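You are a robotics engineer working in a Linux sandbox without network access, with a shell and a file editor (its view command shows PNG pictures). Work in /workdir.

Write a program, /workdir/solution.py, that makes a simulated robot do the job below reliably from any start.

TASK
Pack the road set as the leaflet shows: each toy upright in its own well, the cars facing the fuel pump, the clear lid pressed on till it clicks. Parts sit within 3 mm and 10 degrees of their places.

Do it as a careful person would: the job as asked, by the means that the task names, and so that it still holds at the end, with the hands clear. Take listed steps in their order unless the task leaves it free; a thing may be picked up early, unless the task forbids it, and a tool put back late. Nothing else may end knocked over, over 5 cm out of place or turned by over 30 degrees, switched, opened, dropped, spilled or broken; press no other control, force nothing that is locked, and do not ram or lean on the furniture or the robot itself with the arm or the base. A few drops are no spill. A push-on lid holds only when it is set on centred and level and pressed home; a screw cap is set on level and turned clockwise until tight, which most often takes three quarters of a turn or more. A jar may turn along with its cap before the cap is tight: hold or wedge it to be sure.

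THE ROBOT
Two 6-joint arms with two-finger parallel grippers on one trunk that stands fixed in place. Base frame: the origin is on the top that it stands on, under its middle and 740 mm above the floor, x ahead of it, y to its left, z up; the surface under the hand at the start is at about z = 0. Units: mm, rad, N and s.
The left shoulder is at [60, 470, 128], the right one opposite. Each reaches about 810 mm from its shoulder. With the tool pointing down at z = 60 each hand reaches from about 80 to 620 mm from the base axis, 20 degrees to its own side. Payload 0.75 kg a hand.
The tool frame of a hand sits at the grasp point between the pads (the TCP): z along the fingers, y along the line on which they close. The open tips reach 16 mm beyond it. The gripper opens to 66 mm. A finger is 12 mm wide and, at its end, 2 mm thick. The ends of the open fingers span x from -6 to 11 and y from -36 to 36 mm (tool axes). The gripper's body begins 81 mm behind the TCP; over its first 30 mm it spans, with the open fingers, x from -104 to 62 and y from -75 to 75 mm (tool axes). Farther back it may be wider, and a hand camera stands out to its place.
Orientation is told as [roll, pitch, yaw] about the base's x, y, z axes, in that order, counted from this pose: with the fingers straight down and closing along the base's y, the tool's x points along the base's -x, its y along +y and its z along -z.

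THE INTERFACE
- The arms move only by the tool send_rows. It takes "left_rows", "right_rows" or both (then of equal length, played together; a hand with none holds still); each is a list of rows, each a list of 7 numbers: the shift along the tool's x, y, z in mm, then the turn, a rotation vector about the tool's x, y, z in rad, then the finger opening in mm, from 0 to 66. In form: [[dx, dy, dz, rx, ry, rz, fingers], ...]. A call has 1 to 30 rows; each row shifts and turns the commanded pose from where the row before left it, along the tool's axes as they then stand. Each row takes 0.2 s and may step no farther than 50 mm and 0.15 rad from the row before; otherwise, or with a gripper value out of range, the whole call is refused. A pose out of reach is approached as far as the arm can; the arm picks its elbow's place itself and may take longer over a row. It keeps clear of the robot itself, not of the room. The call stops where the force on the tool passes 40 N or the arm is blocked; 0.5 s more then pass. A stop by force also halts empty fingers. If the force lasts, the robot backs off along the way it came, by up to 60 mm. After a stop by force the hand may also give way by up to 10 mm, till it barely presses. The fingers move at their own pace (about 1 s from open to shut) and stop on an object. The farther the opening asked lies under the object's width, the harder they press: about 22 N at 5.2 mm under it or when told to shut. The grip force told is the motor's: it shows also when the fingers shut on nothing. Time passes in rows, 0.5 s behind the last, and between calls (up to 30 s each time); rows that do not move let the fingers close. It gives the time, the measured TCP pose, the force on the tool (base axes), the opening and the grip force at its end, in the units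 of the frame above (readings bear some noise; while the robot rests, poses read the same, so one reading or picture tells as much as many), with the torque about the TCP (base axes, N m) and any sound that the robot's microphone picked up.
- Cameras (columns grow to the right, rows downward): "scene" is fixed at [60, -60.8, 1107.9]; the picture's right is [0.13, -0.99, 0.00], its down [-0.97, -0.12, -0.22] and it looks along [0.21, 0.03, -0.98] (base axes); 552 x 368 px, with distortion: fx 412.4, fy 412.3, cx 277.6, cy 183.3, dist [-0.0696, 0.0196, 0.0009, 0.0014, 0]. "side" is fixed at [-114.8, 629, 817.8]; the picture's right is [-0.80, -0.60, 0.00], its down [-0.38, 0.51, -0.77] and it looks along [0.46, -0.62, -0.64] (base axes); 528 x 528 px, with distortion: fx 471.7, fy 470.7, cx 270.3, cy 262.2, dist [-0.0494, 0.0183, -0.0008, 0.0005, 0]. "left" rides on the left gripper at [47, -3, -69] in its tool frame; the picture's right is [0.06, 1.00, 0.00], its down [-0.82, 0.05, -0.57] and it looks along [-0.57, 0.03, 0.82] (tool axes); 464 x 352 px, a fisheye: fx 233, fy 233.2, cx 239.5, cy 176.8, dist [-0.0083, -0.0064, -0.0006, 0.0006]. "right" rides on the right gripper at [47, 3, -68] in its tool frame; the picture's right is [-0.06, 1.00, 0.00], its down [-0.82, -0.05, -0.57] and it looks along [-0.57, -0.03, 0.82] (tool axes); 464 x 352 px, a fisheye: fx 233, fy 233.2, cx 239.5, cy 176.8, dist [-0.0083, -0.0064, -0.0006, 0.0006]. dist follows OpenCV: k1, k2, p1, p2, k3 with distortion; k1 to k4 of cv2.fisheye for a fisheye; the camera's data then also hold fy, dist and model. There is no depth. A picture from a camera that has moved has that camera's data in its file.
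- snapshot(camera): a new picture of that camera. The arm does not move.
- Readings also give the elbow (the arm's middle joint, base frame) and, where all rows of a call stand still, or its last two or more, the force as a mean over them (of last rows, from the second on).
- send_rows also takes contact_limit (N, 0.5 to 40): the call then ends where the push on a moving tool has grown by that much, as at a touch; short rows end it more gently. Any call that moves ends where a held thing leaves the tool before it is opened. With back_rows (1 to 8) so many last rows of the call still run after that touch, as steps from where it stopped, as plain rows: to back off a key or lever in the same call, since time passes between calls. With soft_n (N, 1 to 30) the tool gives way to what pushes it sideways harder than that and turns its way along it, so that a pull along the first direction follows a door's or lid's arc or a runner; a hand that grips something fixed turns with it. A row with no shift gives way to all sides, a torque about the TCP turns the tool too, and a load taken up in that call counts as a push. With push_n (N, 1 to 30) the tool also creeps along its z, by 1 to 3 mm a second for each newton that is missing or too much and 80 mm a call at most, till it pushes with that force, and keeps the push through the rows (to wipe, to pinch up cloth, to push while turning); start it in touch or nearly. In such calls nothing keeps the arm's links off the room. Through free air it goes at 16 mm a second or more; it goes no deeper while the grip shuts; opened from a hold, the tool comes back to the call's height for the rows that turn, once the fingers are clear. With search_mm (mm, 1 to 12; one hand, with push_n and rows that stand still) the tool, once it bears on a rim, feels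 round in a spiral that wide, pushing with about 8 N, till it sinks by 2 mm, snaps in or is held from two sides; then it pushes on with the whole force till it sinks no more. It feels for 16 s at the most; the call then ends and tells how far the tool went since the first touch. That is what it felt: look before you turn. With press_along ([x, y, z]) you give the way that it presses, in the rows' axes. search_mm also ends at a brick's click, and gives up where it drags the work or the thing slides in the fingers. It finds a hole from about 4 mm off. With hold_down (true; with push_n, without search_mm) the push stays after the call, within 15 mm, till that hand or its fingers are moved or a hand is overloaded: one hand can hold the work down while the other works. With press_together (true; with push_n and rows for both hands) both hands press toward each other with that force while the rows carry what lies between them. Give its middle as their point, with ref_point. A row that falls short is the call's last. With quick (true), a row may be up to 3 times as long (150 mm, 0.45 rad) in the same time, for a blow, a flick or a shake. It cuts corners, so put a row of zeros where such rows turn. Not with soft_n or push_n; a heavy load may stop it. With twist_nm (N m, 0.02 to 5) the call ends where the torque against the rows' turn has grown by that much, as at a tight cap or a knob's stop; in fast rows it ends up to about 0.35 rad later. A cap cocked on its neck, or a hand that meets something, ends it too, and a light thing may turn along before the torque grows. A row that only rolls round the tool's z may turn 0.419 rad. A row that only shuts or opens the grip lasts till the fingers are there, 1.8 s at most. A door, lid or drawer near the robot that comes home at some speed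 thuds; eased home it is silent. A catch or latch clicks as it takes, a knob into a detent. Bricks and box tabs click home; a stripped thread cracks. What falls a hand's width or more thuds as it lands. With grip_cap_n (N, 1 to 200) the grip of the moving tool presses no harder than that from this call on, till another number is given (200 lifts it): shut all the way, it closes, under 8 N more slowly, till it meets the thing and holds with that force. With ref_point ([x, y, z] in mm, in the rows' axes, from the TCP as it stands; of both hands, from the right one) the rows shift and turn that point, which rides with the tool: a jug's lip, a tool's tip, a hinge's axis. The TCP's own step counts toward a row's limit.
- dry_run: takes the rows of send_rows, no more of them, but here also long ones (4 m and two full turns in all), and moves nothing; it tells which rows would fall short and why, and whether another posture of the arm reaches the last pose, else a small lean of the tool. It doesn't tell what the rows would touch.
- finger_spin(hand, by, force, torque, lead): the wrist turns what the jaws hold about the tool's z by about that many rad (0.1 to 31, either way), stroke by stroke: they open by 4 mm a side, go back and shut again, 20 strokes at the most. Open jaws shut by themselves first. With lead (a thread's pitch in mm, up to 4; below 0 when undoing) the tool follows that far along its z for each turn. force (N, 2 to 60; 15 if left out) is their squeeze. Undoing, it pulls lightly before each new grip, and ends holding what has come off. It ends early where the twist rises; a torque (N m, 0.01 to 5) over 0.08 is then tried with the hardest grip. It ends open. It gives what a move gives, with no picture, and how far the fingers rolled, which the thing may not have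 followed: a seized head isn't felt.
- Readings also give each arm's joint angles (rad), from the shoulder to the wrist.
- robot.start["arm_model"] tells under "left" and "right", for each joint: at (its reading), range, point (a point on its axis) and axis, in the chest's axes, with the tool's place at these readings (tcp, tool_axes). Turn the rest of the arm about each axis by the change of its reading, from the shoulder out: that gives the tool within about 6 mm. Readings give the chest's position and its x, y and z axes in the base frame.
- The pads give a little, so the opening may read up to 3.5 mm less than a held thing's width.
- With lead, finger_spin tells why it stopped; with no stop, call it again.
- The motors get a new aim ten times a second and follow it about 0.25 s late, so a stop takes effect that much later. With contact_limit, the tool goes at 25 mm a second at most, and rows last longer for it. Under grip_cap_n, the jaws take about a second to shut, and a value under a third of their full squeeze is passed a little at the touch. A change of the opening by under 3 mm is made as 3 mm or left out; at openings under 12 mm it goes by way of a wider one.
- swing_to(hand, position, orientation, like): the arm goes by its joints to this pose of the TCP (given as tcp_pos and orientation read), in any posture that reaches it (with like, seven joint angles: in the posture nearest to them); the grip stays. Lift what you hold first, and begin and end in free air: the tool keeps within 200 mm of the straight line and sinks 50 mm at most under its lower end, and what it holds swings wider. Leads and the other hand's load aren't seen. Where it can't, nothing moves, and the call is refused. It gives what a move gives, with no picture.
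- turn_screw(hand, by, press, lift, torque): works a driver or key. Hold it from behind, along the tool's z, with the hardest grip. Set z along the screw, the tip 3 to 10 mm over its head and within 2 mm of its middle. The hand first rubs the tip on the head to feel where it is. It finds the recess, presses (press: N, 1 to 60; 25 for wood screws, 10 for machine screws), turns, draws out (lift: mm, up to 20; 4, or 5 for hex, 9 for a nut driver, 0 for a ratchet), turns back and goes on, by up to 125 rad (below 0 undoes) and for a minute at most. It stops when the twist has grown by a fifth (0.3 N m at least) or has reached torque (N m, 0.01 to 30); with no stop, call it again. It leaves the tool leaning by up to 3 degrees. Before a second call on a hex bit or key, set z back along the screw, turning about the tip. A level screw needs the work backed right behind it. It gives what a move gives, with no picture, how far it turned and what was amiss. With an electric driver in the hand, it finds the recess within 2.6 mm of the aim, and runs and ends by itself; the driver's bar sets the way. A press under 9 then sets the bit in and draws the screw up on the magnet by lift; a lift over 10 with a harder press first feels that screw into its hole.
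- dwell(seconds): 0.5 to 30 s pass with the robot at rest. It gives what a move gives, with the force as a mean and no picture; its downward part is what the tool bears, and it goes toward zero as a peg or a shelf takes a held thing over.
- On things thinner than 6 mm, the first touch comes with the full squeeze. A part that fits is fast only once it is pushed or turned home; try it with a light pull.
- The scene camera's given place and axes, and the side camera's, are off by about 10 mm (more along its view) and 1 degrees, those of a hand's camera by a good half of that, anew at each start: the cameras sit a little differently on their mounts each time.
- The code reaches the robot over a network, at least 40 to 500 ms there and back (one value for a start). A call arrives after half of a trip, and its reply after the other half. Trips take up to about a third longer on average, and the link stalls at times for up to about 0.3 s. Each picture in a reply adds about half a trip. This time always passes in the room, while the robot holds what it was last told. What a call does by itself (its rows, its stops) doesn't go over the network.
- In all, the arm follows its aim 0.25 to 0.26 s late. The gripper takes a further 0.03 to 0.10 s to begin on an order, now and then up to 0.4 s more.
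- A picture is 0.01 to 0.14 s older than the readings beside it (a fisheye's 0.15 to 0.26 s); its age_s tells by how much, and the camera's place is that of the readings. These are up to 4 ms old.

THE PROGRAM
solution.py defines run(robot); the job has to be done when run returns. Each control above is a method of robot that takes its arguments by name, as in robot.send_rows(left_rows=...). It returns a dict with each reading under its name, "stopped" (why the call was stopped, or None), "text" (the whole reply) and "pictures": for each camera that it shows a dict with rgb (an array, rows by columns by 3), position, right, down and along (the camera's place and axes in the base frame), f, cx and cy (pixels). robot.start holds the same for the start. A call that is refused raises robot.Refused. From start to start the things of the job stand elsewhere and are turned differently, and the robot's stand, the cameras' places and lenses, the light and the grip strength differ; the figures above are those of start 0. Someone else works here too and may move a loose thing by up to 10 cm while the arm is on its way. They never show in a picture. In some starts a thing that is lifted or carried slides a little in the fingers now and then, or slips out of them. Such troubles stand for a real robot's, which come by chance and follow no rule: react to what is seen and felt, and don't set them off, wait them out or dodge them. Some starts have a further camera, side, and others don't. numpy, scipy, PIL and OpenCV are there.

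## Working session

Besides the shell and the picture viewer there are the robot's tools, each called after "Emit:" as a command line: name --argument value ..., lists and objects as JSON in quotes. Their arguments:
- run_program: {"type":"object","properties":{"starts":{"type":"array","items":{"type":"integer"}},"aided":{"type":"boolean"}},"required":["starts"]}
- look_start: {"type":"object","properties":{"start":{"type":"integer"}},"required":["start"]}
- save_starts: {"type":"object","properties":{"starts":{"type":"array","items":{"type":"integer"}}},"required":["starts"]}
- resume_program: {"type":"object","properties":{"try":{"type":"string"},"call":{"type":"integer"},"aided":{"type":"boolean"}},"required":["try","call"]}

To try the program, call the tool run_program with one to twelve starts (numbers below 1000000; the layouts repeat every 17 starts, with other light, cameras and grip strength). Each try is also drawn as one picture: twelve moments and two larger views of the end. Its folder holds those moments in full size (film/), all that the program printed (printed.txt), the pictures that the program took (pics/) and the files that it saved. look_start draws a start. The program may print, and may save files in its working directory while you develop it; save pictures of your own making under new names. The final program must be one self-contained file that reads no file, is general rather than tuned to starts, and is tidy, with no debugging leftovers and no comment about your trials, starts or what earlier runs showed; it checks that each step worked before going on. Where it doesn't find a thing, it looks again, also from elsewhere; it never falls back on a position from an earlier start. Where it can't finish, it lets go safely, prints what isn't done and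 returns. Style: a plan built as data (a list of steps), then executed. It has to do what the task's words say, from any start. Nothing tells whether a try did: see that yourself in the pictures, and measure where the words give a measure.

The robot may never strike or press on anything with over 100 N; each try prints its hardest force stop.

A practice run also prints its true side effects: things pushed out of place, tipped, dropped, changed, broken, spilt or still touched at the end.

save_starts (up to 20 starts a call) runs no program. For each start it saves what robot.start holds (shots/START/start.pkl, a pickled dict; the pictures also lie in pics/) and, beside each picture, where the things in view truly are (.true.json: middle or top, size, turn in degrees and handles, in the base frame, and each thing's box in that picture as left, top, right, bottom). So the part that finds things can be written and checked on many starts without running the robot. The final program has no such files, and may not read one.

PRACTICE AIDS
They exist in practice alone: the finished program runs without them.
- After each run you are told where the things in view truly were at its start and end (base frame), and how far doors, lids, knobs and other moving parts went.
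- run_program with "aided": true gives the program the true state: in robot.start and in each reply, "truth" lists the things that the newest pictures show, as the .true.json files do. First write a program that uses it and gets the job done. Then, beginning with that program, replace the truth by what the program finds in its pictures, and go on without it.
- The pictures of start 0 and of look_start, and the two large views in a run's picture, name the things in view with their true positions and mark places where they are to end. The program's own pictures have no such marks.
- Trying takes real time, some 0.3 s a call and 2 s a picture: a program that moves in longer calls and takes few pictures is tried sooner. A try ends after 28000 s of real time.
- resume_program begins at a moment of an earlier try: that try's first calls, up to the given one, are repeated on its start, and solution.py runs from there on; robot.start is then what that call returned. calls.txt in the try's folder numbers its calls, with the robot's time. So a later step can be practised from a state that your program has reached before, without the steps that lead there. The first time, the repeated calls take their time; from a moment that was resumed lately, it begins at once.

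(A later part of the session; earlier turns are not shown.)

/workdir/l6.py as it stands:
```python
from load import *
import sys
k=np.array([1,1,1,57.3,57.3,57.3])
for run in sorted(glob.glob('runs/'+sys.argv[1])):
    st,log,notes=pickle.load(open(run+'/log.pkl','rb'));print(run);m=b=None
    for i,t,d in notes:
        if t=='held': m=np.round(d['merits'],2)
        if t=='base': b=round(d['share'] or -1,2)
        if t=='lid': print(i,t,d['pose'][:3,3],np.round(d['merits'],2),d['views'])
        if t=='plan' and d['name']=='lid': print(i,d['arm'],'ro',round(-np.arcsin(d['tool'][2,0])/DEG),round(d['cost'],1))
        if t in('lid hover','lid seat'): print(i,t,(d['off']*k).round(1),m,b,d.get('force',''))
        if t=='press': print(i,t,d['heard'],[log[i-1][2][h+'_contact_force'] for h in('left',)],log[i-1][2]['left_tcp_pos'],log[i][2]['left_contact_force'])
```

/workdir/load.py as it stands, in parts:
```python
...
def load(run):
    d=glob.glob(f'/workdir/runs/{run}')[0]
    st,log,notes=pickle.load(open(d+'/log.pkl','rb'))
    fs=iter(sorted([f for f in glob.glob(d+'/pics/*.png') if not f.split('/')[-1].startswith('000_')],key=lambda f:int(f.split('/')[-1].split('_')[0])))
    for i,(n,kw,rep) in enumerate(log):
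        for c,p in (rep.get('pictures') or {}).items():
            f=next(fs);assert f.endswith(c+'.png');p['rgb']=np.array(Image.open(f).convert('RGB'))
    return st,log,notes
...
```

Emit:
run_program --starts '[4,6,7,9,10,11,13,14,15,16]' --aided true

```text
start 4: the program ran to its end; ended at 1027 s after 421 calls; force stops 0; side effects: none; picture: runs/015_start4/film.png
truly, at the start (base frame, mm): road set base middle [354.0, 20.0, 20.0], turned -90.0 degrees; traffic cone middle [408.0, -190.0, 31.0], turned -7.0 degrees; traffic cone middle [406.0, -317.0, 31.0], turned -19.0 degrees; traffic cone middle [382.0, -378.0, 31.0], turned -112.0 degrees; traffic cone middle [466.0, -341.0, 31.0], turned 118.0 degrees; stop sign middle [487.0, 80.0, 37.0], turned 63.0 degrees; arrow sign middle [472.0, -265.0, 37.0], turned -178.0 degrees; road barrier middle [343.0, -209.0, 28.0], turned -78.0 degrees; toy drum middle [506.0, -466.0, 13.0], turned 12.0 degrees; road barrier middle [304.0, -295.0, 28.0], turned -84.0 degrees; toy drum middle [382.0, -269.0, 28.0], turned -58.0 degrees; traffic light middle [414.0, -424.0, 39.0], turned -122.0 degrees; little red car middle [97.0, -215.0, 15.0], turned -14.0 degrees; little blue car middle [191.0, -176.0, 24.0], turned 50.0 degrees; little green car middle [122.0, -19.0, 15.0], turned -97.0 degrees; fuel pump middle [217.0, -483.0, 11.0], turned -119.0 degrees
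truly, at the end (base frame, mm): road set base middle [353.0, 20.0, 20.0], turned -90.0 degrees; traffic cone middle [407.0, 130.0, 35.0], turned 91.0 degrees; traffic cone middle [407.0, 86.0, 35.0], turned 91.0 degrees; traffic cone middle [406.0, -47.0, 35.0], turned -180.0 degrees; traffic cone middle [407.0, -91.0, 35.0], turned -89.0 degrees; stop sign middle [407.0, 42.0, 41.0], turned 90.0 degrees; arrow sign middle [407.0, -3.0, 41.0], turned -90.0 degrees; road barrier middle [352.0, -79.0, 32.0], turned -90.0 degrees; toy drum middle [353.0, -24.0, 32.0], turned 161.0 degrees; road barrier middle [354.0, 118.0, 32.0], turned 89.0 degrees; toy drum middle [353.0, 64.0, 32.0], turned -101.0 degrees; traffic light middle [353.0, 19.0, 43.0], turned 180.0 degrees; little red car middle [299.0, 118.0, 28.0], turned -90.0 degrees; little blue car middle [299.0, 47.0, 28.0], turned -90.0 degrees; little green car middle [298.0, -27.0, 28.0], turned -90.0 degrees; fuel pump middle [298.0, -89.0, 41.0], turned -90.0 degrees
pack toy 3 of the leaflet's step 5: the green car would not go into its well
The set is packed and the lid has clicked home.

start 6: the program ran to its end; ended at 867 s after 431 calls; force stops 0; side effects: none; picture: runs/015_start6/film.png
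truly, at the start (base frame, mm): road set base middle [354.0, 20.0, 20.0], turned -90.0 degrees; traffic cone middle [476.0, -26.0, 31.0], turned -112.0 degrees; traffic cone middle [513.0, -422.0, 22.0], turned 90.0 degrees; traffic cone middle [441.0, -469.0, 9.0], turned -159.0 degrees; traffic cone middle [479.0, -350.0, 31.0], turned 11.0 degrees; stop sign middle [441.0, -216.0, 37.0], turned 31.0 degrees; arrow sign middle [379.0, -248.0, 37.0], turned -81.0 degrees; road barrier middle [341.0, -184.0, 28.0], turned -172.0 degrees; toy drum middle [359.0, -346.0, 28.0], turned 120.0 degrees; road barrier middle [304.0, -329.0, 28.0], turned 108.0 degrees; toy drum middle [302.0, -259.0, 28.0], turned -154.0 degrees; traffic light middle [329.0, -410.0, 39.0], turned -113.0 degrees; little red car middle [88.0, -302.0, 15.0], turned -96.0 degrees; little blue car middle [178.0, -303.0, 24.0], turned 146.0 degrees; little green car middle [188.0, -162.0, 24.0], turned 66.0 degrees; fuel pump middle [93.0, -227.0, 28.0], turned 27.0 degrees
truly, at the end (base frame, mm): road set base middle [353.0, 19.0, 20.0], turned -90.0 degrees; traffic cone middle [408.0, 129.0, 35.0], turned -90.0 degrees; traffic cone middle [408.0, 86.0, 35.0], turned 90.0 degrees; traffic cone middle [406.0, -90.0, 35.0], turned -90.0 degrees; traffic cone middle [407.0, -46.0, 35.0], turned 179.0 degrees; stop sign middle [407.0, 41.0, 41.0], turned 89.0 degrees; arrow sign middle [406.0, -4.0, 41.0], turned 89.0 degrees; road barrier middle [353.0, -79.0, 32.0], turned -91.0 degrees; toy drum middle [353.0, -25.0, 32.0], turned -177.0 degrees; road barrier middle [353.0, 117.0, 32.0], turned -91.0 degrees; toy drum middle [354.0, 64.0, 32.0], turned 138.0 degrees; traffic light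 middle [353.0, 20.0, 43.0], turned 179.0 degrees; little red car middle [299.0, 118.0, 28.0], turned -90.0 degrees; little blue car middle [299.0, 46.0, 28.0], turned -90.0 degrees; little green car middle [298.0, -26.0, 28.0], turned -90.0 degrees; fuel pump middle [298.0, -89.0, 41.0], turned 89.0 degrees
press the lid on: the left arm was stopped: stopped in row 3 (left hand): the held thing left the tool; the commanded pose is now the measured one
The set is packed and the lid has clicked home.

start 7: the program ran to its end; ended at 881 s after 411 calls; force stops 0; side effects: none; picture: runs/015_start7/film.png
truly, at the start (base frame, mm): road set base middle [354.0, 20.0, 20.0], turned -90.0 degrees; traffic cone middle [478.0, -119.0, 31.0], turned -157.0 degrees; traffic cone middle [430.0, -273.0, 31.0], turned 107.0 degrees; traffic cone middle [366.0, -418.0, 31.0], turned -126.0 degrees; traffic cone middle [465.0, -474.0, 9.0], turned 14.0 degrees; stop sign middle [429.0, -182.0, 37.0], turned -131.0 degrees; arrow sign middle [497.0, -299.0, 37.0], turned 80.0 degrees; road barrier middle [318.0, -160.0, 28.0], turned -147.0 degrees; toy drum middle [328.0, -247.0, 28.0], turned 16.0 degrees; road barrier middle [318.0, -340.0, 28.0], turned -73.0 degrees; toy drum middle [421.0, -367.0, 28.0], turned 7.0 degrees; traffic light middle [497.0, -395.0, 39.0], turned -79.0 degrees; little red car middle [223.0, -356.0, 24.0], turned -3.0 degrees; little blue car middle [246.0, -229.0, 24.0], turned -141.0 degrees; little green car middle [219.0, 161.0, 24.0], turned 128.0 degrees; fuel pump middle [88.0, -212.0, 28.0], turned -136.0 degrees
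truly, at the end (base frame, mm): road set base middle [354.0, 20.0, 20.0], turned -90.0 degrees; traffic cone middle [409.0, 130.0, 35.0], turned 92.0 degrees; traffic cone middle [408.0, -45.0, 35.0], turned 89.0 degrees; traffic cone middle [409.0, 87.0, 35.0], turned 0.0 degrees; traffic cone middle [408.0, -89.0, 35.0], turned 179.0 degrees; stop sign middle [409.0, 43.0, 41.0], turned 90.0 degrees; arrow sign middle [409.0, -1.0, 41.0], turned 91.0 degrees; road barrier middle [354.0, -77.0, 32.0], turned -90.0 degrees; toy drum middle [353.0, 64.0, 32.0], turned -180.0 degrees; road barrier middle [355.0, 119.0, 32.0], turned -90.0 degrees; toy drum middle [354.0, -24.0, 32.0], turned 59.0 degrees; traffic light middle [355.0, 21.0, 43.0], turned -90.0 degrees; little red car middle [300.0, 118.0, 28.0], turned -90.0 degrees; little blue car middle [301.0, 46.0, 28.0], turned -90.0 degrees; little green car middle [300.0, -26.0, 28.0], turned -90.0 degrees; fuel pump middle [299.0, -90.0, 41.0], turned -90.0 degrees
pack toy 1 of the leaflet's step 1: the cone would not go into its well
The set is packed and the lid has clicked home.

start 9: the program ran to its end; ended at 936 s after 390 calls; force stops 0; side effects: none; picture: runs/015_start9/film.png
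truly, at the start (base frame, mm): road set base middle [354.0, -30.0, 20.0], turned -90.0 degrees; traffic cone middle [494.0, -192.0, 31.0], turned 20.0 degrees; traffic cone middle [476.0, -349.0, 31.0], turned 126.0 degrees; traffic cone middle [425.0, -366.0, 31.0], turned 165.0 degrees; traffic cone middle [458.0, -475.0, 31.0], turned -47.0 degrees; stop sign middle [494.0, -143.0, 37.0], turned -1.0 degrees; arrow sign middle [328.0, -288.0, 37.0], turned -70.0 degrees; road barrier middle [395.0, -232.0, 28.0], turned -11.0 degrees; toy drum middle [384.0, -303.0, 28.0], turned 136.0 degrees; road barrier middle [310.0, -387.0, 28.0], turned 93.0 degrees; toy drum middle [393.0, -478.0, 28.0], turned -144.0 degrees; traffic light middle [342.0, -441.0, 39.0], turned 161.0 degrees; little red car middle [184.0, -115.0, 24.0], turned 159.0 degrees; little blue car middle [113.0, -20.0, 15.0], turned 126.0 degrees; little green car middle [144.0, -220.0, 13.0], turned -104.0 degrees; fuel pump middle [237.0, -386.0, 37.0], turned 89.0 degrees
truly, at the end (base frame, mm): road set base middle [352.0, -33.0, 20.0], turned -90.0 degrees; traffic cone middle [406.0, -144.0, 35.0], turned -180.0 degrees; traffic cone middle [407.0, 78.0, 35.0], turned -90.0 degrees; traffic cone middle [407.0, 33.0, 35.0], turned 90.0 degrees; traffic cone middle [406.0, -100.0, 35.0], turned -179.0 degrees; stop sign middle [405.0, -12.0, 41.0], turned 90.0 degrees; arrow sign middle [405.0, -56.0, 41.0], turned 90.0 degrees; road barrier middle [351.0, -132.0, 32.0], turned 90.0 degrees; toy drum middle [351.0, 10.0, 32.0], turned 91.0 degrees; road barrier middle [352.0, 65.0, 32.0], turned -90.0 degrees; toy drum middle [351.0, -78.0, 32.0], turned -82.0 degrees; traffic light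 middle [351.0, -34.0, 43.0], turned 0.0 degrees; little red car middle [297.0, 65.0, 28.0], turned -90.0 degrees; little blue car middle [297.0, -6.0, 28.0], turned -90.0 degrees; little green car middle [298.0, -79.0, 28.0], turned -89.0 degrees; fuel pump middle [297.0, -144.0, 41.0], turned 90.0 degrees
The set is packed and the lid has clicked home.

start 10: the program ran to its end; ended at 728 s after 374 calls; force stops 0; side effects: none; picture: runs/015_start10/film.png
truly, at the start (base frame, mm): road set base middle [385.0, 29.0, 20.0], turned -103.0 degrees; traffic cone middle [353.0, -176.0, 31.0], turned 113.0 degrees; traffic cone middle [497.0, -408.0, 31.0], turned 2.0 degrees; traffic cone middle [478.0, -313.0, 31.0], turned -124.0 degrees; traffic cone middle [430.0, -329.0, 31.0], turned -32.0 degrees; stop sign middle [396.0, -204.0, 37.0], turned 0.0 degrees; arrow sign middle [305.0, -320.0, 37.0], turned -158.0 degrees; road barrier middle [304.0, -200.0, 28.0], turned -96.0 degrees; toy drum middle [398.0, -469.0, 13.0], turned -4.0 degrees; road barrier middle [424.0, -259.0, 28.0], turned -114.0 degrees; toy drum middle [344.0, -389.0, 28.0], turned -164.0 degrees; traffic light middle [470.0, -256.0, 39.0], turned 45.0 degrees; little red car middle [209.0, -95.0, 24.0], turned -148.0 degrees; little blue car middle [197.0, 115.0, 24.0], turned 60.0 degrees; little green car middle [81.0, -138.0, 15.0], turned -1.0 degrees; fuel pump middle [269.0, -403.0, 37.0], turned -99.0 degrees
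truly, at the end (base frame, mm): road set base middle [383.0, 27.0, 20.0], turned -103.0 degrees; traffic cone middle [461.0, 122.0, 35.0], turned 169.0 degrees; traffic cone middle [451.0, 79.0, 35.0], turned -13.0 degrees; traffic cone middle [411.0, -91.0, 35.0], turned 78.0 degrees; traffic cone middle [421.0, -49.0, 35.0], turned -14.0 degrees; stop sign middle [442.0, 37.0, 41.0], turned 77.0 degrees; arrow sign middle [431.0, -7.0, 41.0], turned -103.0 degrees; road barrier middle [406.0, 122.0, 32.0], turned 76.0 degrees; toy drum middle [374.0, -15.0, 32.0], turned -115.0 degrees; road barrier middle [361.0, -68.0, 32.0], turned -103.0 degrees; toy drum middle [393.0, 71.0, 32.0], turned -1.0 degrees; traffic light middle [384.0, 27.0, 43.0], turned 167.0 degrees; little red car middle [352.0, 135.0, 28.0], turned -103.0 degrees; little blue car middle [337.0, 64.0, 28.0], turned -103.0 degrees; little green car middle [321.0, -6.0, 28.0], turned -103.0 degrees; fuel pump middle [306.0, -68.0, 41.0], turned -103.0 degrees
pack toy 1 of the leaflet's step 4: the right arm was stopped: stopped in row 1 (right hand): the held thing left the tool; the commanded pose is now the measured one
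The set is packed and the lid has clicked home.

start 11: the program ran to its end; ended at 1237 s after 601 calls; force stops 0; side effects: none; picture: runs/015_start11/film.png
truly, at the start (base frame, mm): road set base middle [354.0, 20.0, 20.0], turned -90.0 degrees; traffic cone middle [489.0, -148.0, 31.0], turned -118.0 degrees; traffic cone middle [445.0, -390.0, 31.0], turned -86.0 degrees; traffic cone middle [436.0, -272.0, 31.0], turned 83.0 degrees; traffic cone middle [428.0, -474.0, 9.0], turned 0.0 degrees; stop sign middle [400.0, -185.0, 37.0], turned 158.0 degrees; arrow sign middle [357.0, -335.0, 37.0], turned 175.0 degrees; road barrier middle [312.0, -174.0, 28.0], turned 54.0 degrees; toy drum middle [376.0, -425.0, 28.0], turned 89.0 degrees; road barrier middle [313.0, -279.0, 28.0], turned 40.0 degrees; toy drum middle [296.0, -344.0, 28.0], turned -125.0 degrees; traffic light middle [429.0, -347.0, 39.0], turned 138.0 degrees; little red car middle [186.0, -367.0, 24.0], turned 17.0 degrees; little blue car middle [268.0, -412.0, 24.0], turned 102.0 degrees; little green car middle [218.0, -19.0, 24.0], turned -31.0 degrees; fuel pump middle [27.0, -119.0, 28.0], turned -138.0 degrees
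truly, at the end (base frame, mm): road set base middle [353.0, 19.0, 20.0], turned -90.0 degrees; traffic cone middle [408.0, -46.0, 35.0], turned 1.0 degrees; traffic cone middle [407.0, 86.0, 35.0], turned -89.0 degrees; traffic cone middle [408.0, 130.0, 35.0], turned -180.0 degrees; traffic cone middle [409.0, -91.0, 35.0], turned -90.0 degrees; stop sign middle [407.0, 41.0, 41.0], turned -90.0 degrees; arrow sign middle [407.0, -4.0, 41.0], turned 90.0 degrees; road barrier middle [354.0, -80.0, 32.0], turned 90.0 degrees; toy drum middle [353.0, 63.0, 32.0], turned 67.0 degrees; road barrier middle [354.0, 116.0, 32.0], turned -91.0 degrees; toy drum middle [353.0, -26.0, 32.0], turned 115.0 degrees; traffic light middle [353.0, 18.0, 43.0], turned -90.0 degrees; little red car middle [299.0, 117.0, 28.0], turned -90.0 degrees; little blue car middle [299.0, 44.0, 28.0], turned -90.0 degrees; little green car middle [299.0, -28.0, 28.0], turned -90.0 degrees; fuel pump middle [299.0, -92.0, 41.0], turned -90.0 degrees
pack toy 4 of the leaflet's step 5: the fuel pump is nowhere to be seen
pack toy 4 of the leaflet's step 5: the fuel pump would not go into its well
pack toy 4 of the leaflet's step 5: the fingers missed the fuel pump
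pack toy 4 of the leaflet's step 5: the right arm was stopped: stopped in row 4 (right hand): the held thing left the tool; the commanded pose is now the measured one
The set is packed and the lid has clicked home.

start 13: the program ran to its end; ended at 971 s after 463 calls; force stops 0; side effects: none; picture: runs/015_start13/film.png
truly, at the start (base frame, mm): road set base middle [358.0, 87.0, 20.0], turned -9.0 degrees; traffic cone middle [474.0, -65.0, 31.0], turned 117.0 degrees; traffic cone middle [352.0, -219.0, 31.0], turned -89.0 degrees; traffic cone middle [473.0, -215.0, 31.0], turned 19.0 degrees; traffic cone middle [420.0, -259.0, 31.0], turned 126.0 degrees; stop sign middle [476.0, -140.0, 37.0], turned 85.0 degrees; arrow sign middle [513.0, -385.0, 28.0], turned 56.0 degrees; road barrier middle [301.0, -120.0, 28.0], turned -12.0 degrees; toy drum middle [356.0, -281.0, 28.0], turned -177.0 degrees; road barrier middle [312.0, -297.0, 28.0], turned -105.0 degrees; toy drum middle [412.0, -185.0, 28.0], turned -15.0 degrees; traffic light middle [496.0, -273.0, 39.0], turned -112.0 degrees; little red car middle [184.0, -251.0, 24.0], turned 83.0 degrees; little blue car middle [90.0, -109.0, 15.0], turned 118.0 degrees; little green car middle [142.0, 0.0, 15.0], turned 31.0 degrees; fuel pump middle [186.0, -148.0, 37.0], turned 155.0 degrees
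truly, at the end (base frame, mm): road set base middle [358.0, 89.0, 20.0], turned -9.0 degrees; traffic cone middle [475.0, 125.0, 35.0], turned 171.0 degrees; traffic cone middle [300.0, 153.0, 35.0], turned -99.0 degrees; traffic cone middle [257.0, 159.0, 35.0], turned 172.0 degrees; traffic cone middle [431.0, 133.0, 35.0], turned 81.0 degrees; stop sign middle [344.0, 146.0, 41.0], turned 171.0 degrees; arrow sign middle [387.0, 140.0, 41.0], turned 172.0 degrees; road barrier middle [454.0, 75.0, 32.0], turned -9.0 degrees; toy drum middle [400.0, 83.0, 32.0], turned 146.0 degrees; road barrier middle [260.0, 104.0, 32.0], turned -9.0 degrees; toy drum middle [313.0, 97.0, 32.0], turned -98.0 degrees; traffic light middle [357.0, 90.0, 43.0], turned -9.0 degrees; little red car middle [254.0, 51.0, 28.0], turned -9.0 degrees; little blue car middle [325.0, 40.0, 28.0], turned -9.0 degrees; little green car middle [395.0, 29.0, 28.0], turned -9.0 degrees; fuel pump middle [458.0, 20.0, 41.0], turned -9.0 degrees
pack toy 2 of the leaflet's step 5: the left arm was stopped: stopped in row 1 (left hand): the held thing left the tool; the commanded pose is now the measured one
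The set is packed and the lid has clicked home.

start 14: the program ran to its end; ended at 755 s after 364 calls; force stops 0; side effects: none; picture: runs/015_start14/film.png
truly, at the start (base frame, mm): road set base middle [354.0, 20.0, 20.0], turned -90.0 degrees; traffic cone middle [477.0, 59.0, 31.0], turned -24.0 degrees; traffic cone middle [434.0, -262.0, 31.0], turned -144.0 degrees; traffic cone middle [397.0, -338.0, 31.0], turned -97.0 degrees; traffic cone middle [473.0, -425.0, 31.0], turned 120.0 degrees; stop sign middle [492.0, -2.0, 37.0], turned -176.0 degrees; arrow sign middle [467.0, -376.0, 37.0], turned 138.0 degrees; road barrier middle [311.0, -232.0, 28.0], turned -158.0 degrees; toy drum middle [495.0, -248.0, 28.0], turned 157.0 degrees; road barrier middle [316.0, -427.0, 28.0], turned -175.0 degrees; toy drum middle [369.0, -243.0, 28.0], turned 120.0 degrees; traffic light middle [295.0, -354.0, 39.0], turned -54.0 degrees; little red car middle [239.0, -256.0, 24.0], turned -81.0 degrees; little blue car middle [72.0, -315.0, 15.0], turned 113.0 degrees; little green car middle [184.0, 53.0, 24.0], turned -111.0 degrees; fuel pump middle [142.0, -204.0, 8.0], turned -33.0 degrees
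truly, at the end (base frame, mm): road set base middle [354.0, 20.0, 20.0], turned -90.0 degrees; traffic cone middle [408.0, 130.0, 35.0], turned 0.0 degrees; traffic cone middle [409.0, -89.0, 35.0], turned -90.0 degrees; traffic cone middle [409.0, -45.0, 35.0], turned 179.0 degrees; traffic cone middle [407.0, 87.0, 35.0], turned 91.0 degrees; stop sign middle [407.0, 43.0, 41.0], turned -90.0 degrees; arrow sign middle [408.0, -3.0, 41.0], turned -90.0 degrees; road barrier middle [355.0, -77.0, 32.0], turned -90.0 degrees; toy drum middle [354.0, -24.0, 32.0], turned 154.0 degrees; road barrier middle [354.0, 118.0, 32.0], turned 90.0 degrees; toy drum middle [355.0, 65.0, 32.0], turned -75.0 degrees; traffic light middle [354.0, 21.0, 43.0], turned -180.0 degrees; little red car middle [299.0, 117.0, 28.0], turned -90.0 degrees; little blue car middle [301.0, 47.0, 28.0], turned -90.0 degrees; little green car middle [300.0, -26.0, 28.0], turned -89.0 degrees; fuel pump middle [301.0, -90.0, 41.0], turned 90.0 degrees
The set is packed and the lid has clicked home.

start 15: the program ran to its end; ended at 1030 s after 450 calls; force stops 0; side effects: none; picture: runs/015_start15/film.png
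truly, at the start (base frame, mm): road set base middle [386.0, 39.0, 20.0], turned -93.0 degrees; traffic cone middle [454.0, -180.0, 31.0], turned -102.0 degrees; traffic cone middle [375.0, -443.0, 22.0], turned -92.0 degrees; traffic cone middle [456.0, -256.0, 31.0], turned 165.0 degrees; traffic cone middle [402.0, -266.0, 31.0], turned -89.0 degrees; stop sign middle [358.0, -149.0, 37.0], turned 34.0 degrees; arrow sign middle [363.0, -240.0, 37.0], turned -174.0 degrees; road barrier middle [304.0, -200.0, 28.0], turned -96.0 degrees; toy drum middle [476.0, -413.0, 28.0], turned -96.0 degrees; road barrier middle [333.0, -327.0, 28.0], turned 72.0 degrees; toy drum middle [390.0, -317.0, 28.0], turned -98.0 degrees; traffic light middle [493.0, -327.0, 39.0], turned -83.0 degrees; little red car middle [121.0, 33.0, 15.0], turned -92.0 degrees; little blue car middle [50.0, -318.0, 15.0], turned 99.0 degrees; little green car middle [229.0, -10.0, 24.0], turned -162.0 degrees; fuel pump middle [144.0, -263.0, 8.0], turned -92.0 degrees
truly, at the end (base frame, mm): road set base middle [384.0, 38.0, 20.0], turned -93.0 degrees; traffic cone middle [441.0, 102.0, 35.0], turned -2.0 degrees; traffic cone middle [444.0, 145.0, 35.0], turned -2.0 degrees; traffic cone middle [433.0, -74.0, 35.0], turned -1.0 degrees; traffic cone middle [434.0, -30.0, 35.0], turned -92.0 degrees; stop sign middle [440.0, 58.0, 41.0], turned 87.0 degrees; arrow sign middle [438.0, 13.0, 41.0], turned 87.0 degrees; road barrier middle [380.0, -59.0, 32.0], turned -93.0 degrees; toy drum middle [381.0, -6.0, 32.0], turned -73.0 degrees; road barrier middle [390.0, 136.0, 32.0], turned 87.0 degrees; toy drum middle [386.0, 82.0, 32.0], turned -118.0 degrees; traffic light middle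 [384.0, 39.0, 43.0], turned -2.0 degrees; little red car middle [335.0, 139.0, 28.0], turned -92.0 degrees; little blue car middle [331.0, 66.0, 28.0], turned -93.0 degrees; little green car middle [328.0, -5.0, 28.0], turned -93.0 degrees; fuel pump middle [324.0, -69.0, 41.0], turned 87.0 degrees
press the lid on: the lid would not go over the base's wall
The set is packed and the lid has clicked home.

start 16: the program ran to its end; ended at 1318 s after 509 calls; force stops 0; side effects: none; picture: runs/015_start16/film.png
truly, at the start (base frame, mm): road set base middle [354.0, 20.0, 20.0], turned -90.0 degrees; traffic cone middle [480.0, 66.0, 31.0], turned 63.0 degrees; traffic cone middle [374.0, -266.0, 31.0], turned 17.0 degrees; traffic cone middle [490.0, -340.0, 31.0], turned 12.0 degrees; traffic cone middle [486.0, -408.0, 31.0], turned 89.0 degrees; stop sign middle [487.0, -29.0, 37.0], turned 179.0 degrees; arrow sign middle [498.0, -259.0, 37.0], turned -74.0 degrees; road barrier middle [379.0, -219.0, 28.0], turned 6.0 degrees; toy drum middle [336.0, -377.0, 28.0], turned 148.0 degrees; road barrier middle [398.0, -314.0, 28.0], turned -176.0 degrees; toy drum middle [399.0, -352.0, 28.0], turned 4.0 degrees; traffic light middle [443.0, -380.0, 39.0], turned 163.0 degrees; little red car middle [146.0, -276.0, 13.0], turned 111.0 degrees; little blue car middle [257.0, -170.0, 24.0], turned -23.0 degrees; little green car middle [142.0, 0.0, 15.0], turned 27.0 degrees; fuel pump middle [71.0, -180.0, 28.0], turned 18.0 degrees
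truly, at the end (base frame, mm): road set base middle [354.0, 20.0, 20.0], turned -90.0 degrees; traffic cone middle [409.0, 129.0, 35.0], turned 90.0 degrees; traffic cone middle [409.0, -45.0, 35.0], turned -179.0 degrees; traffic cone middle [409.0, -89.0, 35.0], turned -180.0 degrees; traffic cone middle [407.0, 86.0, 35.0], turned 91.0 degrees; stop sign middle [408.0, 42.0, 41.0], turned -90.0 degrees; arrow sign middle [407.0, -3.0, 41.0], turned 90.0 degrees; road barrier middle [332.0, 128.0, 31.0], turned 89.0 degrees; toy drum middle [355.0, -25.0, 32.0], turned 42.0 degrees; road barrier middle [398.0, -314.0, 28.0], turned -176.0 degrees; toy drum middle [353.0, 63.0, 32.0], turned -20.0 degrees; traffic light middle [354.0, 20.0, 43.0], turned -180.0 degrees; little red car middle [146.0, -276.0, 13.0], turned 111.0 degrees; little blue car middle [301.0, 46.0, 28.0], turned -90.0 degrees; little green car middle [301.0, -25.0, 28.0], turned -90.0 degrees; fuel pump middle [301.0, -89.0, 41.0], turned 90.0 degrees
pack toy 1 of the leaflet's step 3: the right arm was stopped: stopped in row 5 (right hand): the held thing left the tool; the commanded pose is now the measured one
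pack toy 1 of the leaflet's step 3: there is no way to take the barrier
pack toy 1 of the leaflet's step 3: there is no way to take the barrier
pack toy 1 of the leaflet's step 3: there is no way to take the barrier
pack toy 1 of the leaflet's step 3: there is no way to take the barrier
pack toy 1 of the leaflet's step 3: there is no way to take the barrier
pack toy 3 of the leaflet's step 3: there is no way to take the barrier
pack toy 3 of the leaflet's step 3: there is no way to take the barrier
pack toy 3 of the leaflet's step 3: there is no way to take the barrier
pack toy 3 of the leaflet's step 3: there is no way to take the barrier
pack toy 3 of the leaflet's step 3: there is no way to take the barrier
pack toy 3 of the leaflet's step 3: there is no way to take the barrier
pack toy 1 of the leaflet's step 5: there is no way to take the red car
pack toy 1 of the leaflet's step 5: there is no way to take the red car
pack toy 1 of the leaflet's step 5: there is no way to take the red car
pack toy 1 of the leaflet's step 5: there is no way to take the red car
pack toy 1 of the leaflet's step 5: there is no way to take the red car
pack toy 1 of the leaflet's step 5: there is no way to take the red car
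check that each toy sits in its well: there is no way to take the barrier
check that each toy sits in its well: there is no way to take the barrier
check that each toy sits in its well: there is no way to take the barrier
check that each toy sits in its well: there is no way to take the barrier
Not done: check that each toy sits in its well; press the lid on
Toys not packed: barrier, barrier, red car
```

```bash
cd /workdir && cp solution.py good_015.py; export OMP_NUM_THREADS=1 && python su.py '015*' | grep -v "no way to take" | cut -c1-230; python c14.py '015*' | cut -c1-170
```

```text
runs/015_start10 transfers 17 staged 0
  218 drum r ro22
     225 !! the right arm was stopped: stopped in row 1 (right hand): the held thing left the tool; th
     354 stock min traffic light:0.49 cone:0.51 drum:0.54 missing []
  354 lid l ro-10 h h h [-0.6 0.4 -0.1|-0 0 -0] press:snap
runs/015_start11 transfers 21 staged 2
     survey missing ['fuel pump']
  99 cone r ro-8 [-0.2 3.9 12.2|1 -1 -1] [1.3 0.0 1.7|-0 -2 -0] IN
  308 green c r ro-0 [-0.2 -0.7 0.5|1 2 0] IN
     387 !! the fuel pump is nowhere to be seen
  426 fuel pu r ro-0 [0.8 21.9 11.5|2 1 -3] [-2.8 17.1 11.4|2 1 -3] [-2.0 18.4 11.4|2 1 -3]
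     458 !! the fuel pump would not go into its well
  473 fuel pu r ro-0
     479 !! the fingers missed the fuel pump
  488 fuel pu r ro-0 [1.0 20.4 12.1|3 1 -2]
     505 !! the right arm was stopped: stopped in row 4 (right hand): the held thing left the tool; th
     561 stock min drum:0.54 traffic light:0.57 cone:0.61 missing []
  561 lid l ro10 h h h [5.3 -3.8 9.0|0 -0 -1] h h h [3.7 -2.8 9.0|0 0 -0] h h h [0.2 -0.2 0.3|0 -0 -0] press:snap
runs/015_start13 transfers 22 staged 5
  312 green c l ro-0
     320 !! the left arm was stopped: stopped in row 1 (left hand): the held thing left the tool; the 
     430 stock min traffic light:0.36 drum:0.51 cone:0.54 missing []
  430 lid l ro-0 h h h [2.0 -0.8 6.5|-0 -2 -0] h h [0.7 -1.0 3.9|-1 -0 -0] h h [-0.7 -0.0 -0.0|-0 0 0] press:snap
runs/015_start14 transfers 16 staged 0
  116 cone r ro-0 [-0.7 -0.1 9.9|-1 0 -0] [-0.8 -1.5 2.4|-2 -0 0] IN
     345 stock min traffic light:0.57 cone:0.61 drum:0.63 missing []
  345 lid l ro-10 h h [-0.9 -0.1 0.2|-0 0 -0] press:snap
runs/015_start15 transfers 18 staged 1
  303 green c l ro-0 [0.8 0.6 3.9|0 -1 -0] [-0.6 -0.2 3.4|-0 0 0] IN
     362 stock min traffic light:0.50 cone:0.58 drum:0.60 missing []
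  362 lid l ro-10 h h [0.7 -6.2 7.0|-0 0 -0] h h [0.1 -6.0 6.2|-0 0 0] h h h [1.0 -6.2 8.3|-0 0 0] h h h [0.1 -5.5 7.5|-0 1 0]
     400 !! the lid would not go over the base's wall
     408 stock min traffic light:0.50 cone:0.58 drum:0.60 missing []
  408 lid l ro-10 h h [-0.2 -3.9 4.7|0 1 1] h h [0.5 -4.5 7.2|-0 1 -0] h h h [0.6 -5.6 7.8|-0 1 0] h h h [-0.2 0.5 0.5|0 1 0] press:snap
runs/015_start16 transfers 13 staged 0
  169 barrier r ro-30
     180 !! the right arm was stopped: stopped in row 5 (right hand): the held thing left the tool; th
  221 traffic r ro-8 [-0.2 -1.2 3.5|-0 1 -0] IN
  299 drum r ro-0 [0.2 0.0 4.2|0 1 -0] IN
  378 green c l ro-0 [-0.9 1.0 3.9|0 -1 -1] [-0.5 0.7 3.7|0 -1 -0] IN
  404 fuel pu r ro-0 [-0.3 0.9 3.4|0 -1 -0] IN
runs/015_start4 transfers 18 staged 1
  289 green c l ro-0 [0.7 1.1 5.8|0 -1 -0] [1.5 1.0 6.0|0 -1 0] [1.0 0.4 4.5|-0 -1 0]
     320 !! the green car would not go into its well
     401 stock min traffic light:0.43 drum:0.52 drum:0.54 missing []
  401 lid l ro10 h h h [0.9 0.4 -0.0|0 -0 -0] press:snap
runs/015_start6 transfers 19 staged 2
     survey missing ['fuel pump']
     395 stock min traffic light:0.46 fuel pump:0.54 cone:0.54 missing []
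  395 lid l ro-10
     402 !! the left arm was stopped: stopped in row 3 (left hand): the held thing left the tool; the 
  413 lid l ro-10 h h [-0.9 0.0 0.3|-0 0 0] press:snap
runs/015_start7 transfers 18 staged 1
  65 cone r ro38 [-2.2 0.1 11.9|-0 0 -0] [-2.2 -0.2 12.1|0 1 -0] [-0.7 -0.4 10.9|0 0 0]
     93 !! the cone would not go into its well
     393 stock min traffic light:0.36 drum:0.48 drum:0.50 missing []
  393 lid l ro10 h h [0.6 0.5 0.1|0 -0 -0] press:snap
runs/015_start9 transfers 17 staged 1
  255 red car r ro15 [1.1 -0.1 6.6|0 -0 0] [0.2 -0.9 2.9|-0 -0 0] IN
  313 green c r ro-0 [-0.3 -0.8 4.9|0 0 0] [-0.7 -0.6 1.9|0 1 1] IN
     371 stock min traffic light:0.50 drum:0.53 cone:0.62 missing []
  371 lid l ro-20 h h [-0.6 -0.2 0.3|-0 0 0] press:snap
runs/015_start10
runs/015_start11
112 cone     r ro -8 tilt 17 hover true [ -2.4  -0.0  -2.8] 17 | after [  1.4   4.2  10.4]  1 est [  2.7   2.9  12.2] lag [  1.6   3.5   9.0] RIM
441 fuel pum r ro  0 tilt 22 hover true [ 15.0  11.3  -0.0] 20 | after [ 16.3  13.4  10.9]  2 est [ 16.1  14.9  11.5] lag [ 14.8  12.9   8.2] RIM
449 fuel pum r ro  0 tilt 22 hover true [-10.5  -9.9   2.0] 22 | after [-11.3 -12.7  10.9]  2 est [-10.1 -14.0  11.4] lag [ -9.3 -12.1   7.3] RIM
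457 fuel pum r ro  0 tilt 22 hover true [ -6.9  10.6   2.0] 23 | after [-13.4  12.0  10.9]  2 est [-14.4  11.6  11.4] lag [-12.5  10.5   7.3] RIM
502 fuel pum r ro  0 tilt 22 hover true [ 12.9  10.6   3.0] 19 | after [ 14.8  13.4  10.9]  5 est [ 15.2  13.7  12.1] lag [ 13.6  11.4   8.6] RIM
runs/015_start13
runs/015_start14
129 cone     r ro  0 tilt 17 hover true [  1.1  -0.7  -2.8] 17 | after [  0.0  -1.4   8.4]  2 est [  0.6  -0.5   9.9] lag [  0.8  -0.8   6.5] RIM
runs/015_start15
runs/015_start16
runs/015_start4
runs/015_start6
runs/015_start7
 78 cone     r ro 38 tilt 17 hover true [  1.8  -1.4  -2.8] 17 | after [ -1.4   0.0   9.4]  4 est [ -1.5   1.7  11.9] lag [ -0.9   1.9   8.6] RIM
 85 cone     r ro 38 tilt 17 hover true [  1.1   4.9  -5.8] 17 | after [  1.4   0.0   9.4]  5 est [  1.7  -1.5  12.1] lag [  1.6  -0.7   7.9] RIM
 92 cone     r ro 38 tilt 10 hover true [  2.8   3.5  -5.5] 11 | after [  0.0   1.4   8.4]  5 est [  0.8  -0.2  10.9] lag [  1.1  -0.3   7.1] RIM
runs/015_start9
```

```bash
cd /workdir && export OMP_NUM_THREADS=1 && python - <<'EOF'
import pickle,numpy as np
from lib import *
np.set_printoptions(suppress=True,precision=1,linewidth=200)
st,log,notes=pickle.load(open('runs/015_start11/log.pkl','rb'))
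for i in range(426,442):
    n,kw,r=log[i]
    if n!='snapshot':
        h='right';print(i,n,len(kw.get('right_rows',[])),r[h+'_tcp_pos'],r[h+'_joint angles'],r[h+'_contact_force'],[l for l in r['text'].split('\n') if not l.startswith(('left','right','time','chest'))])
for i,t,d in notes:
    if 426<=i<442 and t in('at','hover'): print(i,t,d.get('miss',d.get('lag')))
EOF
python l6.py '015_start1[135]' | cut -c1-130
```

```text
426 send_rows 0 [248.2, -500.7, 266.9] [-0.204, -0.562, 0.0, 1.957, 0.042, 1.724, -0.208] [0.7, -0.8, 0.0] []
427 send_rows 30 [124.4, -143.1, 116.4] [1.379, -0.009, 0.0, 1.963, -0.005, 1.197, -1.972] [-0.2, -1.3, -1.3] []
428 send_rows 6 [43.1, -121.4, 86.2] [1.625, 0.084, 0.0, 1.958, -0.012, 1.112, -2.285] [-0.6, -1.1, 0.3] []
430 send_rows 4 [41.6, -117.0, 78.6] [1.625, 0.105, 0.0, 1.958, -0.003, 1.086, -2.248] [0.4, -0.5, 0.3] []
431 send_rows 7 [41.2, -115.0, 41.0] [1.625, 0.173, 0.0, 2.011, -0.003, 0.958, -2.243] [-1.1, -0.1, 1.3] []
432 send_rows 2 [41.2, -115.1, 40.6] [1.625, 0.173, 0.0, 2.012, -0.003, 0.956, -2.239] [-0.2, 0.1, 4.5] []
433 send_rows 6 [41.2, -115.5, 88.0] [1.625, 0.093, 0.0, 1.939, -0.003, 1.114, -2.239] [0.1, -0.2, -0.9] []
434 send_rows 3 [40.1, -115.4, 109.9] [1.628, 0.065, 0.0, 1.897, -0.003, 1.185, -2.234] [-0.1, -0.1, -1.5] []
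435 send_rows 21 [325.6, -121.4, 119.5] [0.754, 0.339, 0.0, 1.524, 0.379, 1.354, -0.892] [-2.1, -1.9, -1.0] []
436 send_rows 5 [328.7, -118.8, 82.2] [0.754, 0.389, 0.0, 1.573, 0.387, 1.257, -0.922] [-0.8, 0.1, 0.9] []
438 send_rows 30 [318.9, -111.6, 64.1] [0.946, 0.384, 0.0, 1.599, 0.0, 1.161, -0.585] [2.7, 1.7, 4.8] []
439 send_rows 3 [318.8, -110.9, 64.1] [0.948, 0.38, 0.0, 1.604, -0.003, 1.152, -0.578] [-1.7, -4.3, 7.9] []
441 send_rows 6 [314.9, -111.3, 83.6] [0.955, 0.358, 0.0, 1.571, -0.003, 1.223, -0.578] [0.4, 0.2, -1.6] []
432 at [18.9  2.2  6.3 -0.   0.   0. ]
438 hover [  0.8 -15.1  -5.9   0.   -0.    0. ]
runs/015_start11
65 lid [339.77 305.12   9.46] [0.94 0.98] 3
561 left ro 10 1.0
570 lid hover [ 2.2 -5.3 42.8 -0.5  0.2 -0.4] [0.93] 0.84 
572 lid hover [ 1.4 -6.3 -4.8 -0.2  0.2 -0.3] [0.96] 0.74 
574 lid hover [ 0.7 -7.6 -5.9 -0.4  0.3 -0.4] [0.96] 0.75 
577 lid seat [ 5.3 -3.8  9.   0.  -0.2 -0.6] [0.97] 0.74 [-2.8, 3.3, 15.9]
579 lid hover [-0.  -5.1 -3.6 -0.5  0.9 -0.6] [0.97] 0.78 
581 lid hover [ 2.3 -4.7 -6.2 -0.4  0.4 -0.5] [0.97] 0.74 
583 lid hover [ 1.6 -4.9 -5.  -0.5  0.4 -0.6] [0.96] 0.76 
586 lid seat [ 3.7 -2.8  9.   0.3  0.1 -0.4] [0.96] 0.74 [-2.5, 2.1, 16.1]
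588 lid hover [-1.5 -4.7 -4.1 -0.3  1.1 -0.5] [0.96] 0.74 
590 lid hover [ 0.6 -3.8 -5.8 -0.4  0.3 -0.6] [0.96] 0.77 
592 lid hover [ 0.6 -3.6 -5.8 -0.5  0.2 -0.4] [0.95] 0.75 
595 lid seat [ 0.2 -0.2  0.3  0.  -0.  -0. ] [0.98] 0.7 [-0.6, 0.8, 8.5]
596 press snap [[-5.8, 10.8, 31.1]] [353.7, 21.8, 98.0] [-0.7, 0.7, -1.0]
runs/015_start13
65 lid [337.66 356.11   9.81] [0.93 0.94] 3
430 left ro 0 0.1
438 lid hover [-2.1  0.9 43.8  0.5  0.7 -0.1] [0.5] 0.7 
440 lid hover [-3.  -0.3 -3.3  0.3  0.4 -0.3] [0.52] 0.67 
442 lid hover [-3.9  0.  -5.7  0.2  0.9 -0. ] [0.54] 0.68 
445 lid seat [ 2.  -0.8  6.5 -0.3 -1.5 -0.2] [0.47] 0.74 [-1.8, 2.7, 14.6]
447 lid hover [ 2.2  1.3 -1.7  0.3 -2.4 -0.4] [0.52] 0.69 
449 lid hover [-1.5  0.9 -3.8  0.2 -0.2 -0.1] [0.6] 0.68 
451 lid seat [ 0.7 -1.   3.9 -0.5 -0.5 -0.2] [0.66] 0.71 [-1.3, 1.9, 12.3]
453 lid hover [-2.6  0.8 -8.3 -0.   1.6 -0.2] [0.88] 0.68 
455 lid hover [-2.2  1.4 -5.7  0.5 -0.1  0.1] [0.92] 0.68 
457 lid seat [-0.7 -0.  -0.  -0.1  0.4  0.2] [0.92] 0.66 [1.2, -0.8, 8.2]
458 press snap [[-1.6, 2.8, 31.5]] [359.2, 89.2, 95.8] [0.9, -1.3, 0.2]
runs/015_start15
65 lid [338.89 306.88   9.65] [1.05 1.05] 3
362 left ro -10 1.0
371 lid hover [ 3.9  1.3 42.8  1.7 -1.1 -0. ] [0.95] 0.8 
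373 lid hover [ 0.4 -1.2 -0.7  0.6  0.1  0. ] [0.99] 0.79 
375 lid seat [ 0.7 -6.2  7.  -0.3  0.2 -0.1] [1.] 0.72 [1.2, -0.2, 8.2]
377 lid hover [ 3.8 -2.9 -3.   0.6 -0.2 -0.1] [1.01] 0.73 
379 lid hover [ 2.2 -2.1 -2.   0.4  0.1  0.2] [1.02] 0.75 
381 lid seat [ 0.1 -6.   6.2 -0.3  0.5  0.2] [1.] 0.74 [1.9, -0.8, 7.2]
383 lid hover [ 2.6 -3.2 -2.9  0.1 -0.   0.2] [1.01] 0.7 
385 lid hover [ 2.6 -4.1  0.8 -0.   0.   0.6] [1.01] 0.74 
387 lid hover [ 4.2 -2.8 -2.5  0.5 -0.5  0.5] [0.99] 0.74 
390 lid seat [ 1.  -6.2  8.3 -0.3  0.4  0.4] [0.99] 0.74 [1.4, -0.3, 7.9]
392 lid hover [ 3.3 -4.5 -1.   0.   0.   0.4] [1.] 0.72 
394 lid hover [ 3.8 -4.2 -0.5 -0.  -0.   0.4] [1.] 0.75 
396 lid hover [ 4.7 -4.   0.6  0.1 -0.3  0.3] [1.01] 0.75 
399 lid seat [ 0.1 -5.5  7.5 -0.3  0.6  0.4] [1.] 0.74 [0.6, 0.0, 7.8]
408 left ro -10 1.0
416 lid hover [ 2.2  1.9 44.2  1.5 -1.2 -0.1] [0.97] 0.81 
418 lid hover [ 1.5 -0.  -0.5  0.7 -0.1 -0. ] [0.99] 0.77 
420 lid seat [-0.2 -3.9  4.7  0.2  1.1  0.6] [1.01] 0.78 [-0.7, 0.1, 10.0]
422 lid hover [ 2.4 -2.9 -3.3  0.6  1.3  0.9] [1.] 0.72 
424 lid hover [ 1.5 -0.7 -3.7  0.4 -0.   0. ] [1.01] 0.77 
426 lid seat [ 0.5 -4.5  7.2 -0.3  0.6 -0. ] [1.01] 0.71 [1.3, 0.1, 7.3]
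428 lid hover [ 3.4 -2.  -2.8  0.3 -0.   0.1] [1.01] 0.75 
430 lid hover [ 4.3 -3.2  0.3  0.2 -0.2  0.4] [1.02] 0.73 
432 lid hover [ 2.9 -3.2  0.8 -0.1 -0.2  0.4] [1.01] 0.73 
435 lid seat [ 0.6 -5.6  7.8 -0.5  0.6  0.2] [1.01] 0.72 [0.4, 0.6, 9.1]
437 lid hover [ 3.4 -1.5 -2.6  0.4  0.1  0.3] [1.] 0.8 
439 lid hover [ 4.4 -1.6  1.4  0.2 -0.3  0.5] [1.01] 0.78 
441 lid hover [ 4.7 -0.7 -1.   0.4 -0.6  0.6] [1.01] 0.77 
444 lid seat [-0.2  0.5  0.5  0.2  0.5  0.3] [1.] 0.75 [-0.6, -1.9, 4.7]
445 press snap [[-5.6, 6.5, 29.0]] [383.9, 45.0, 95.7] [-0.8, -2.0, 0.4]
```

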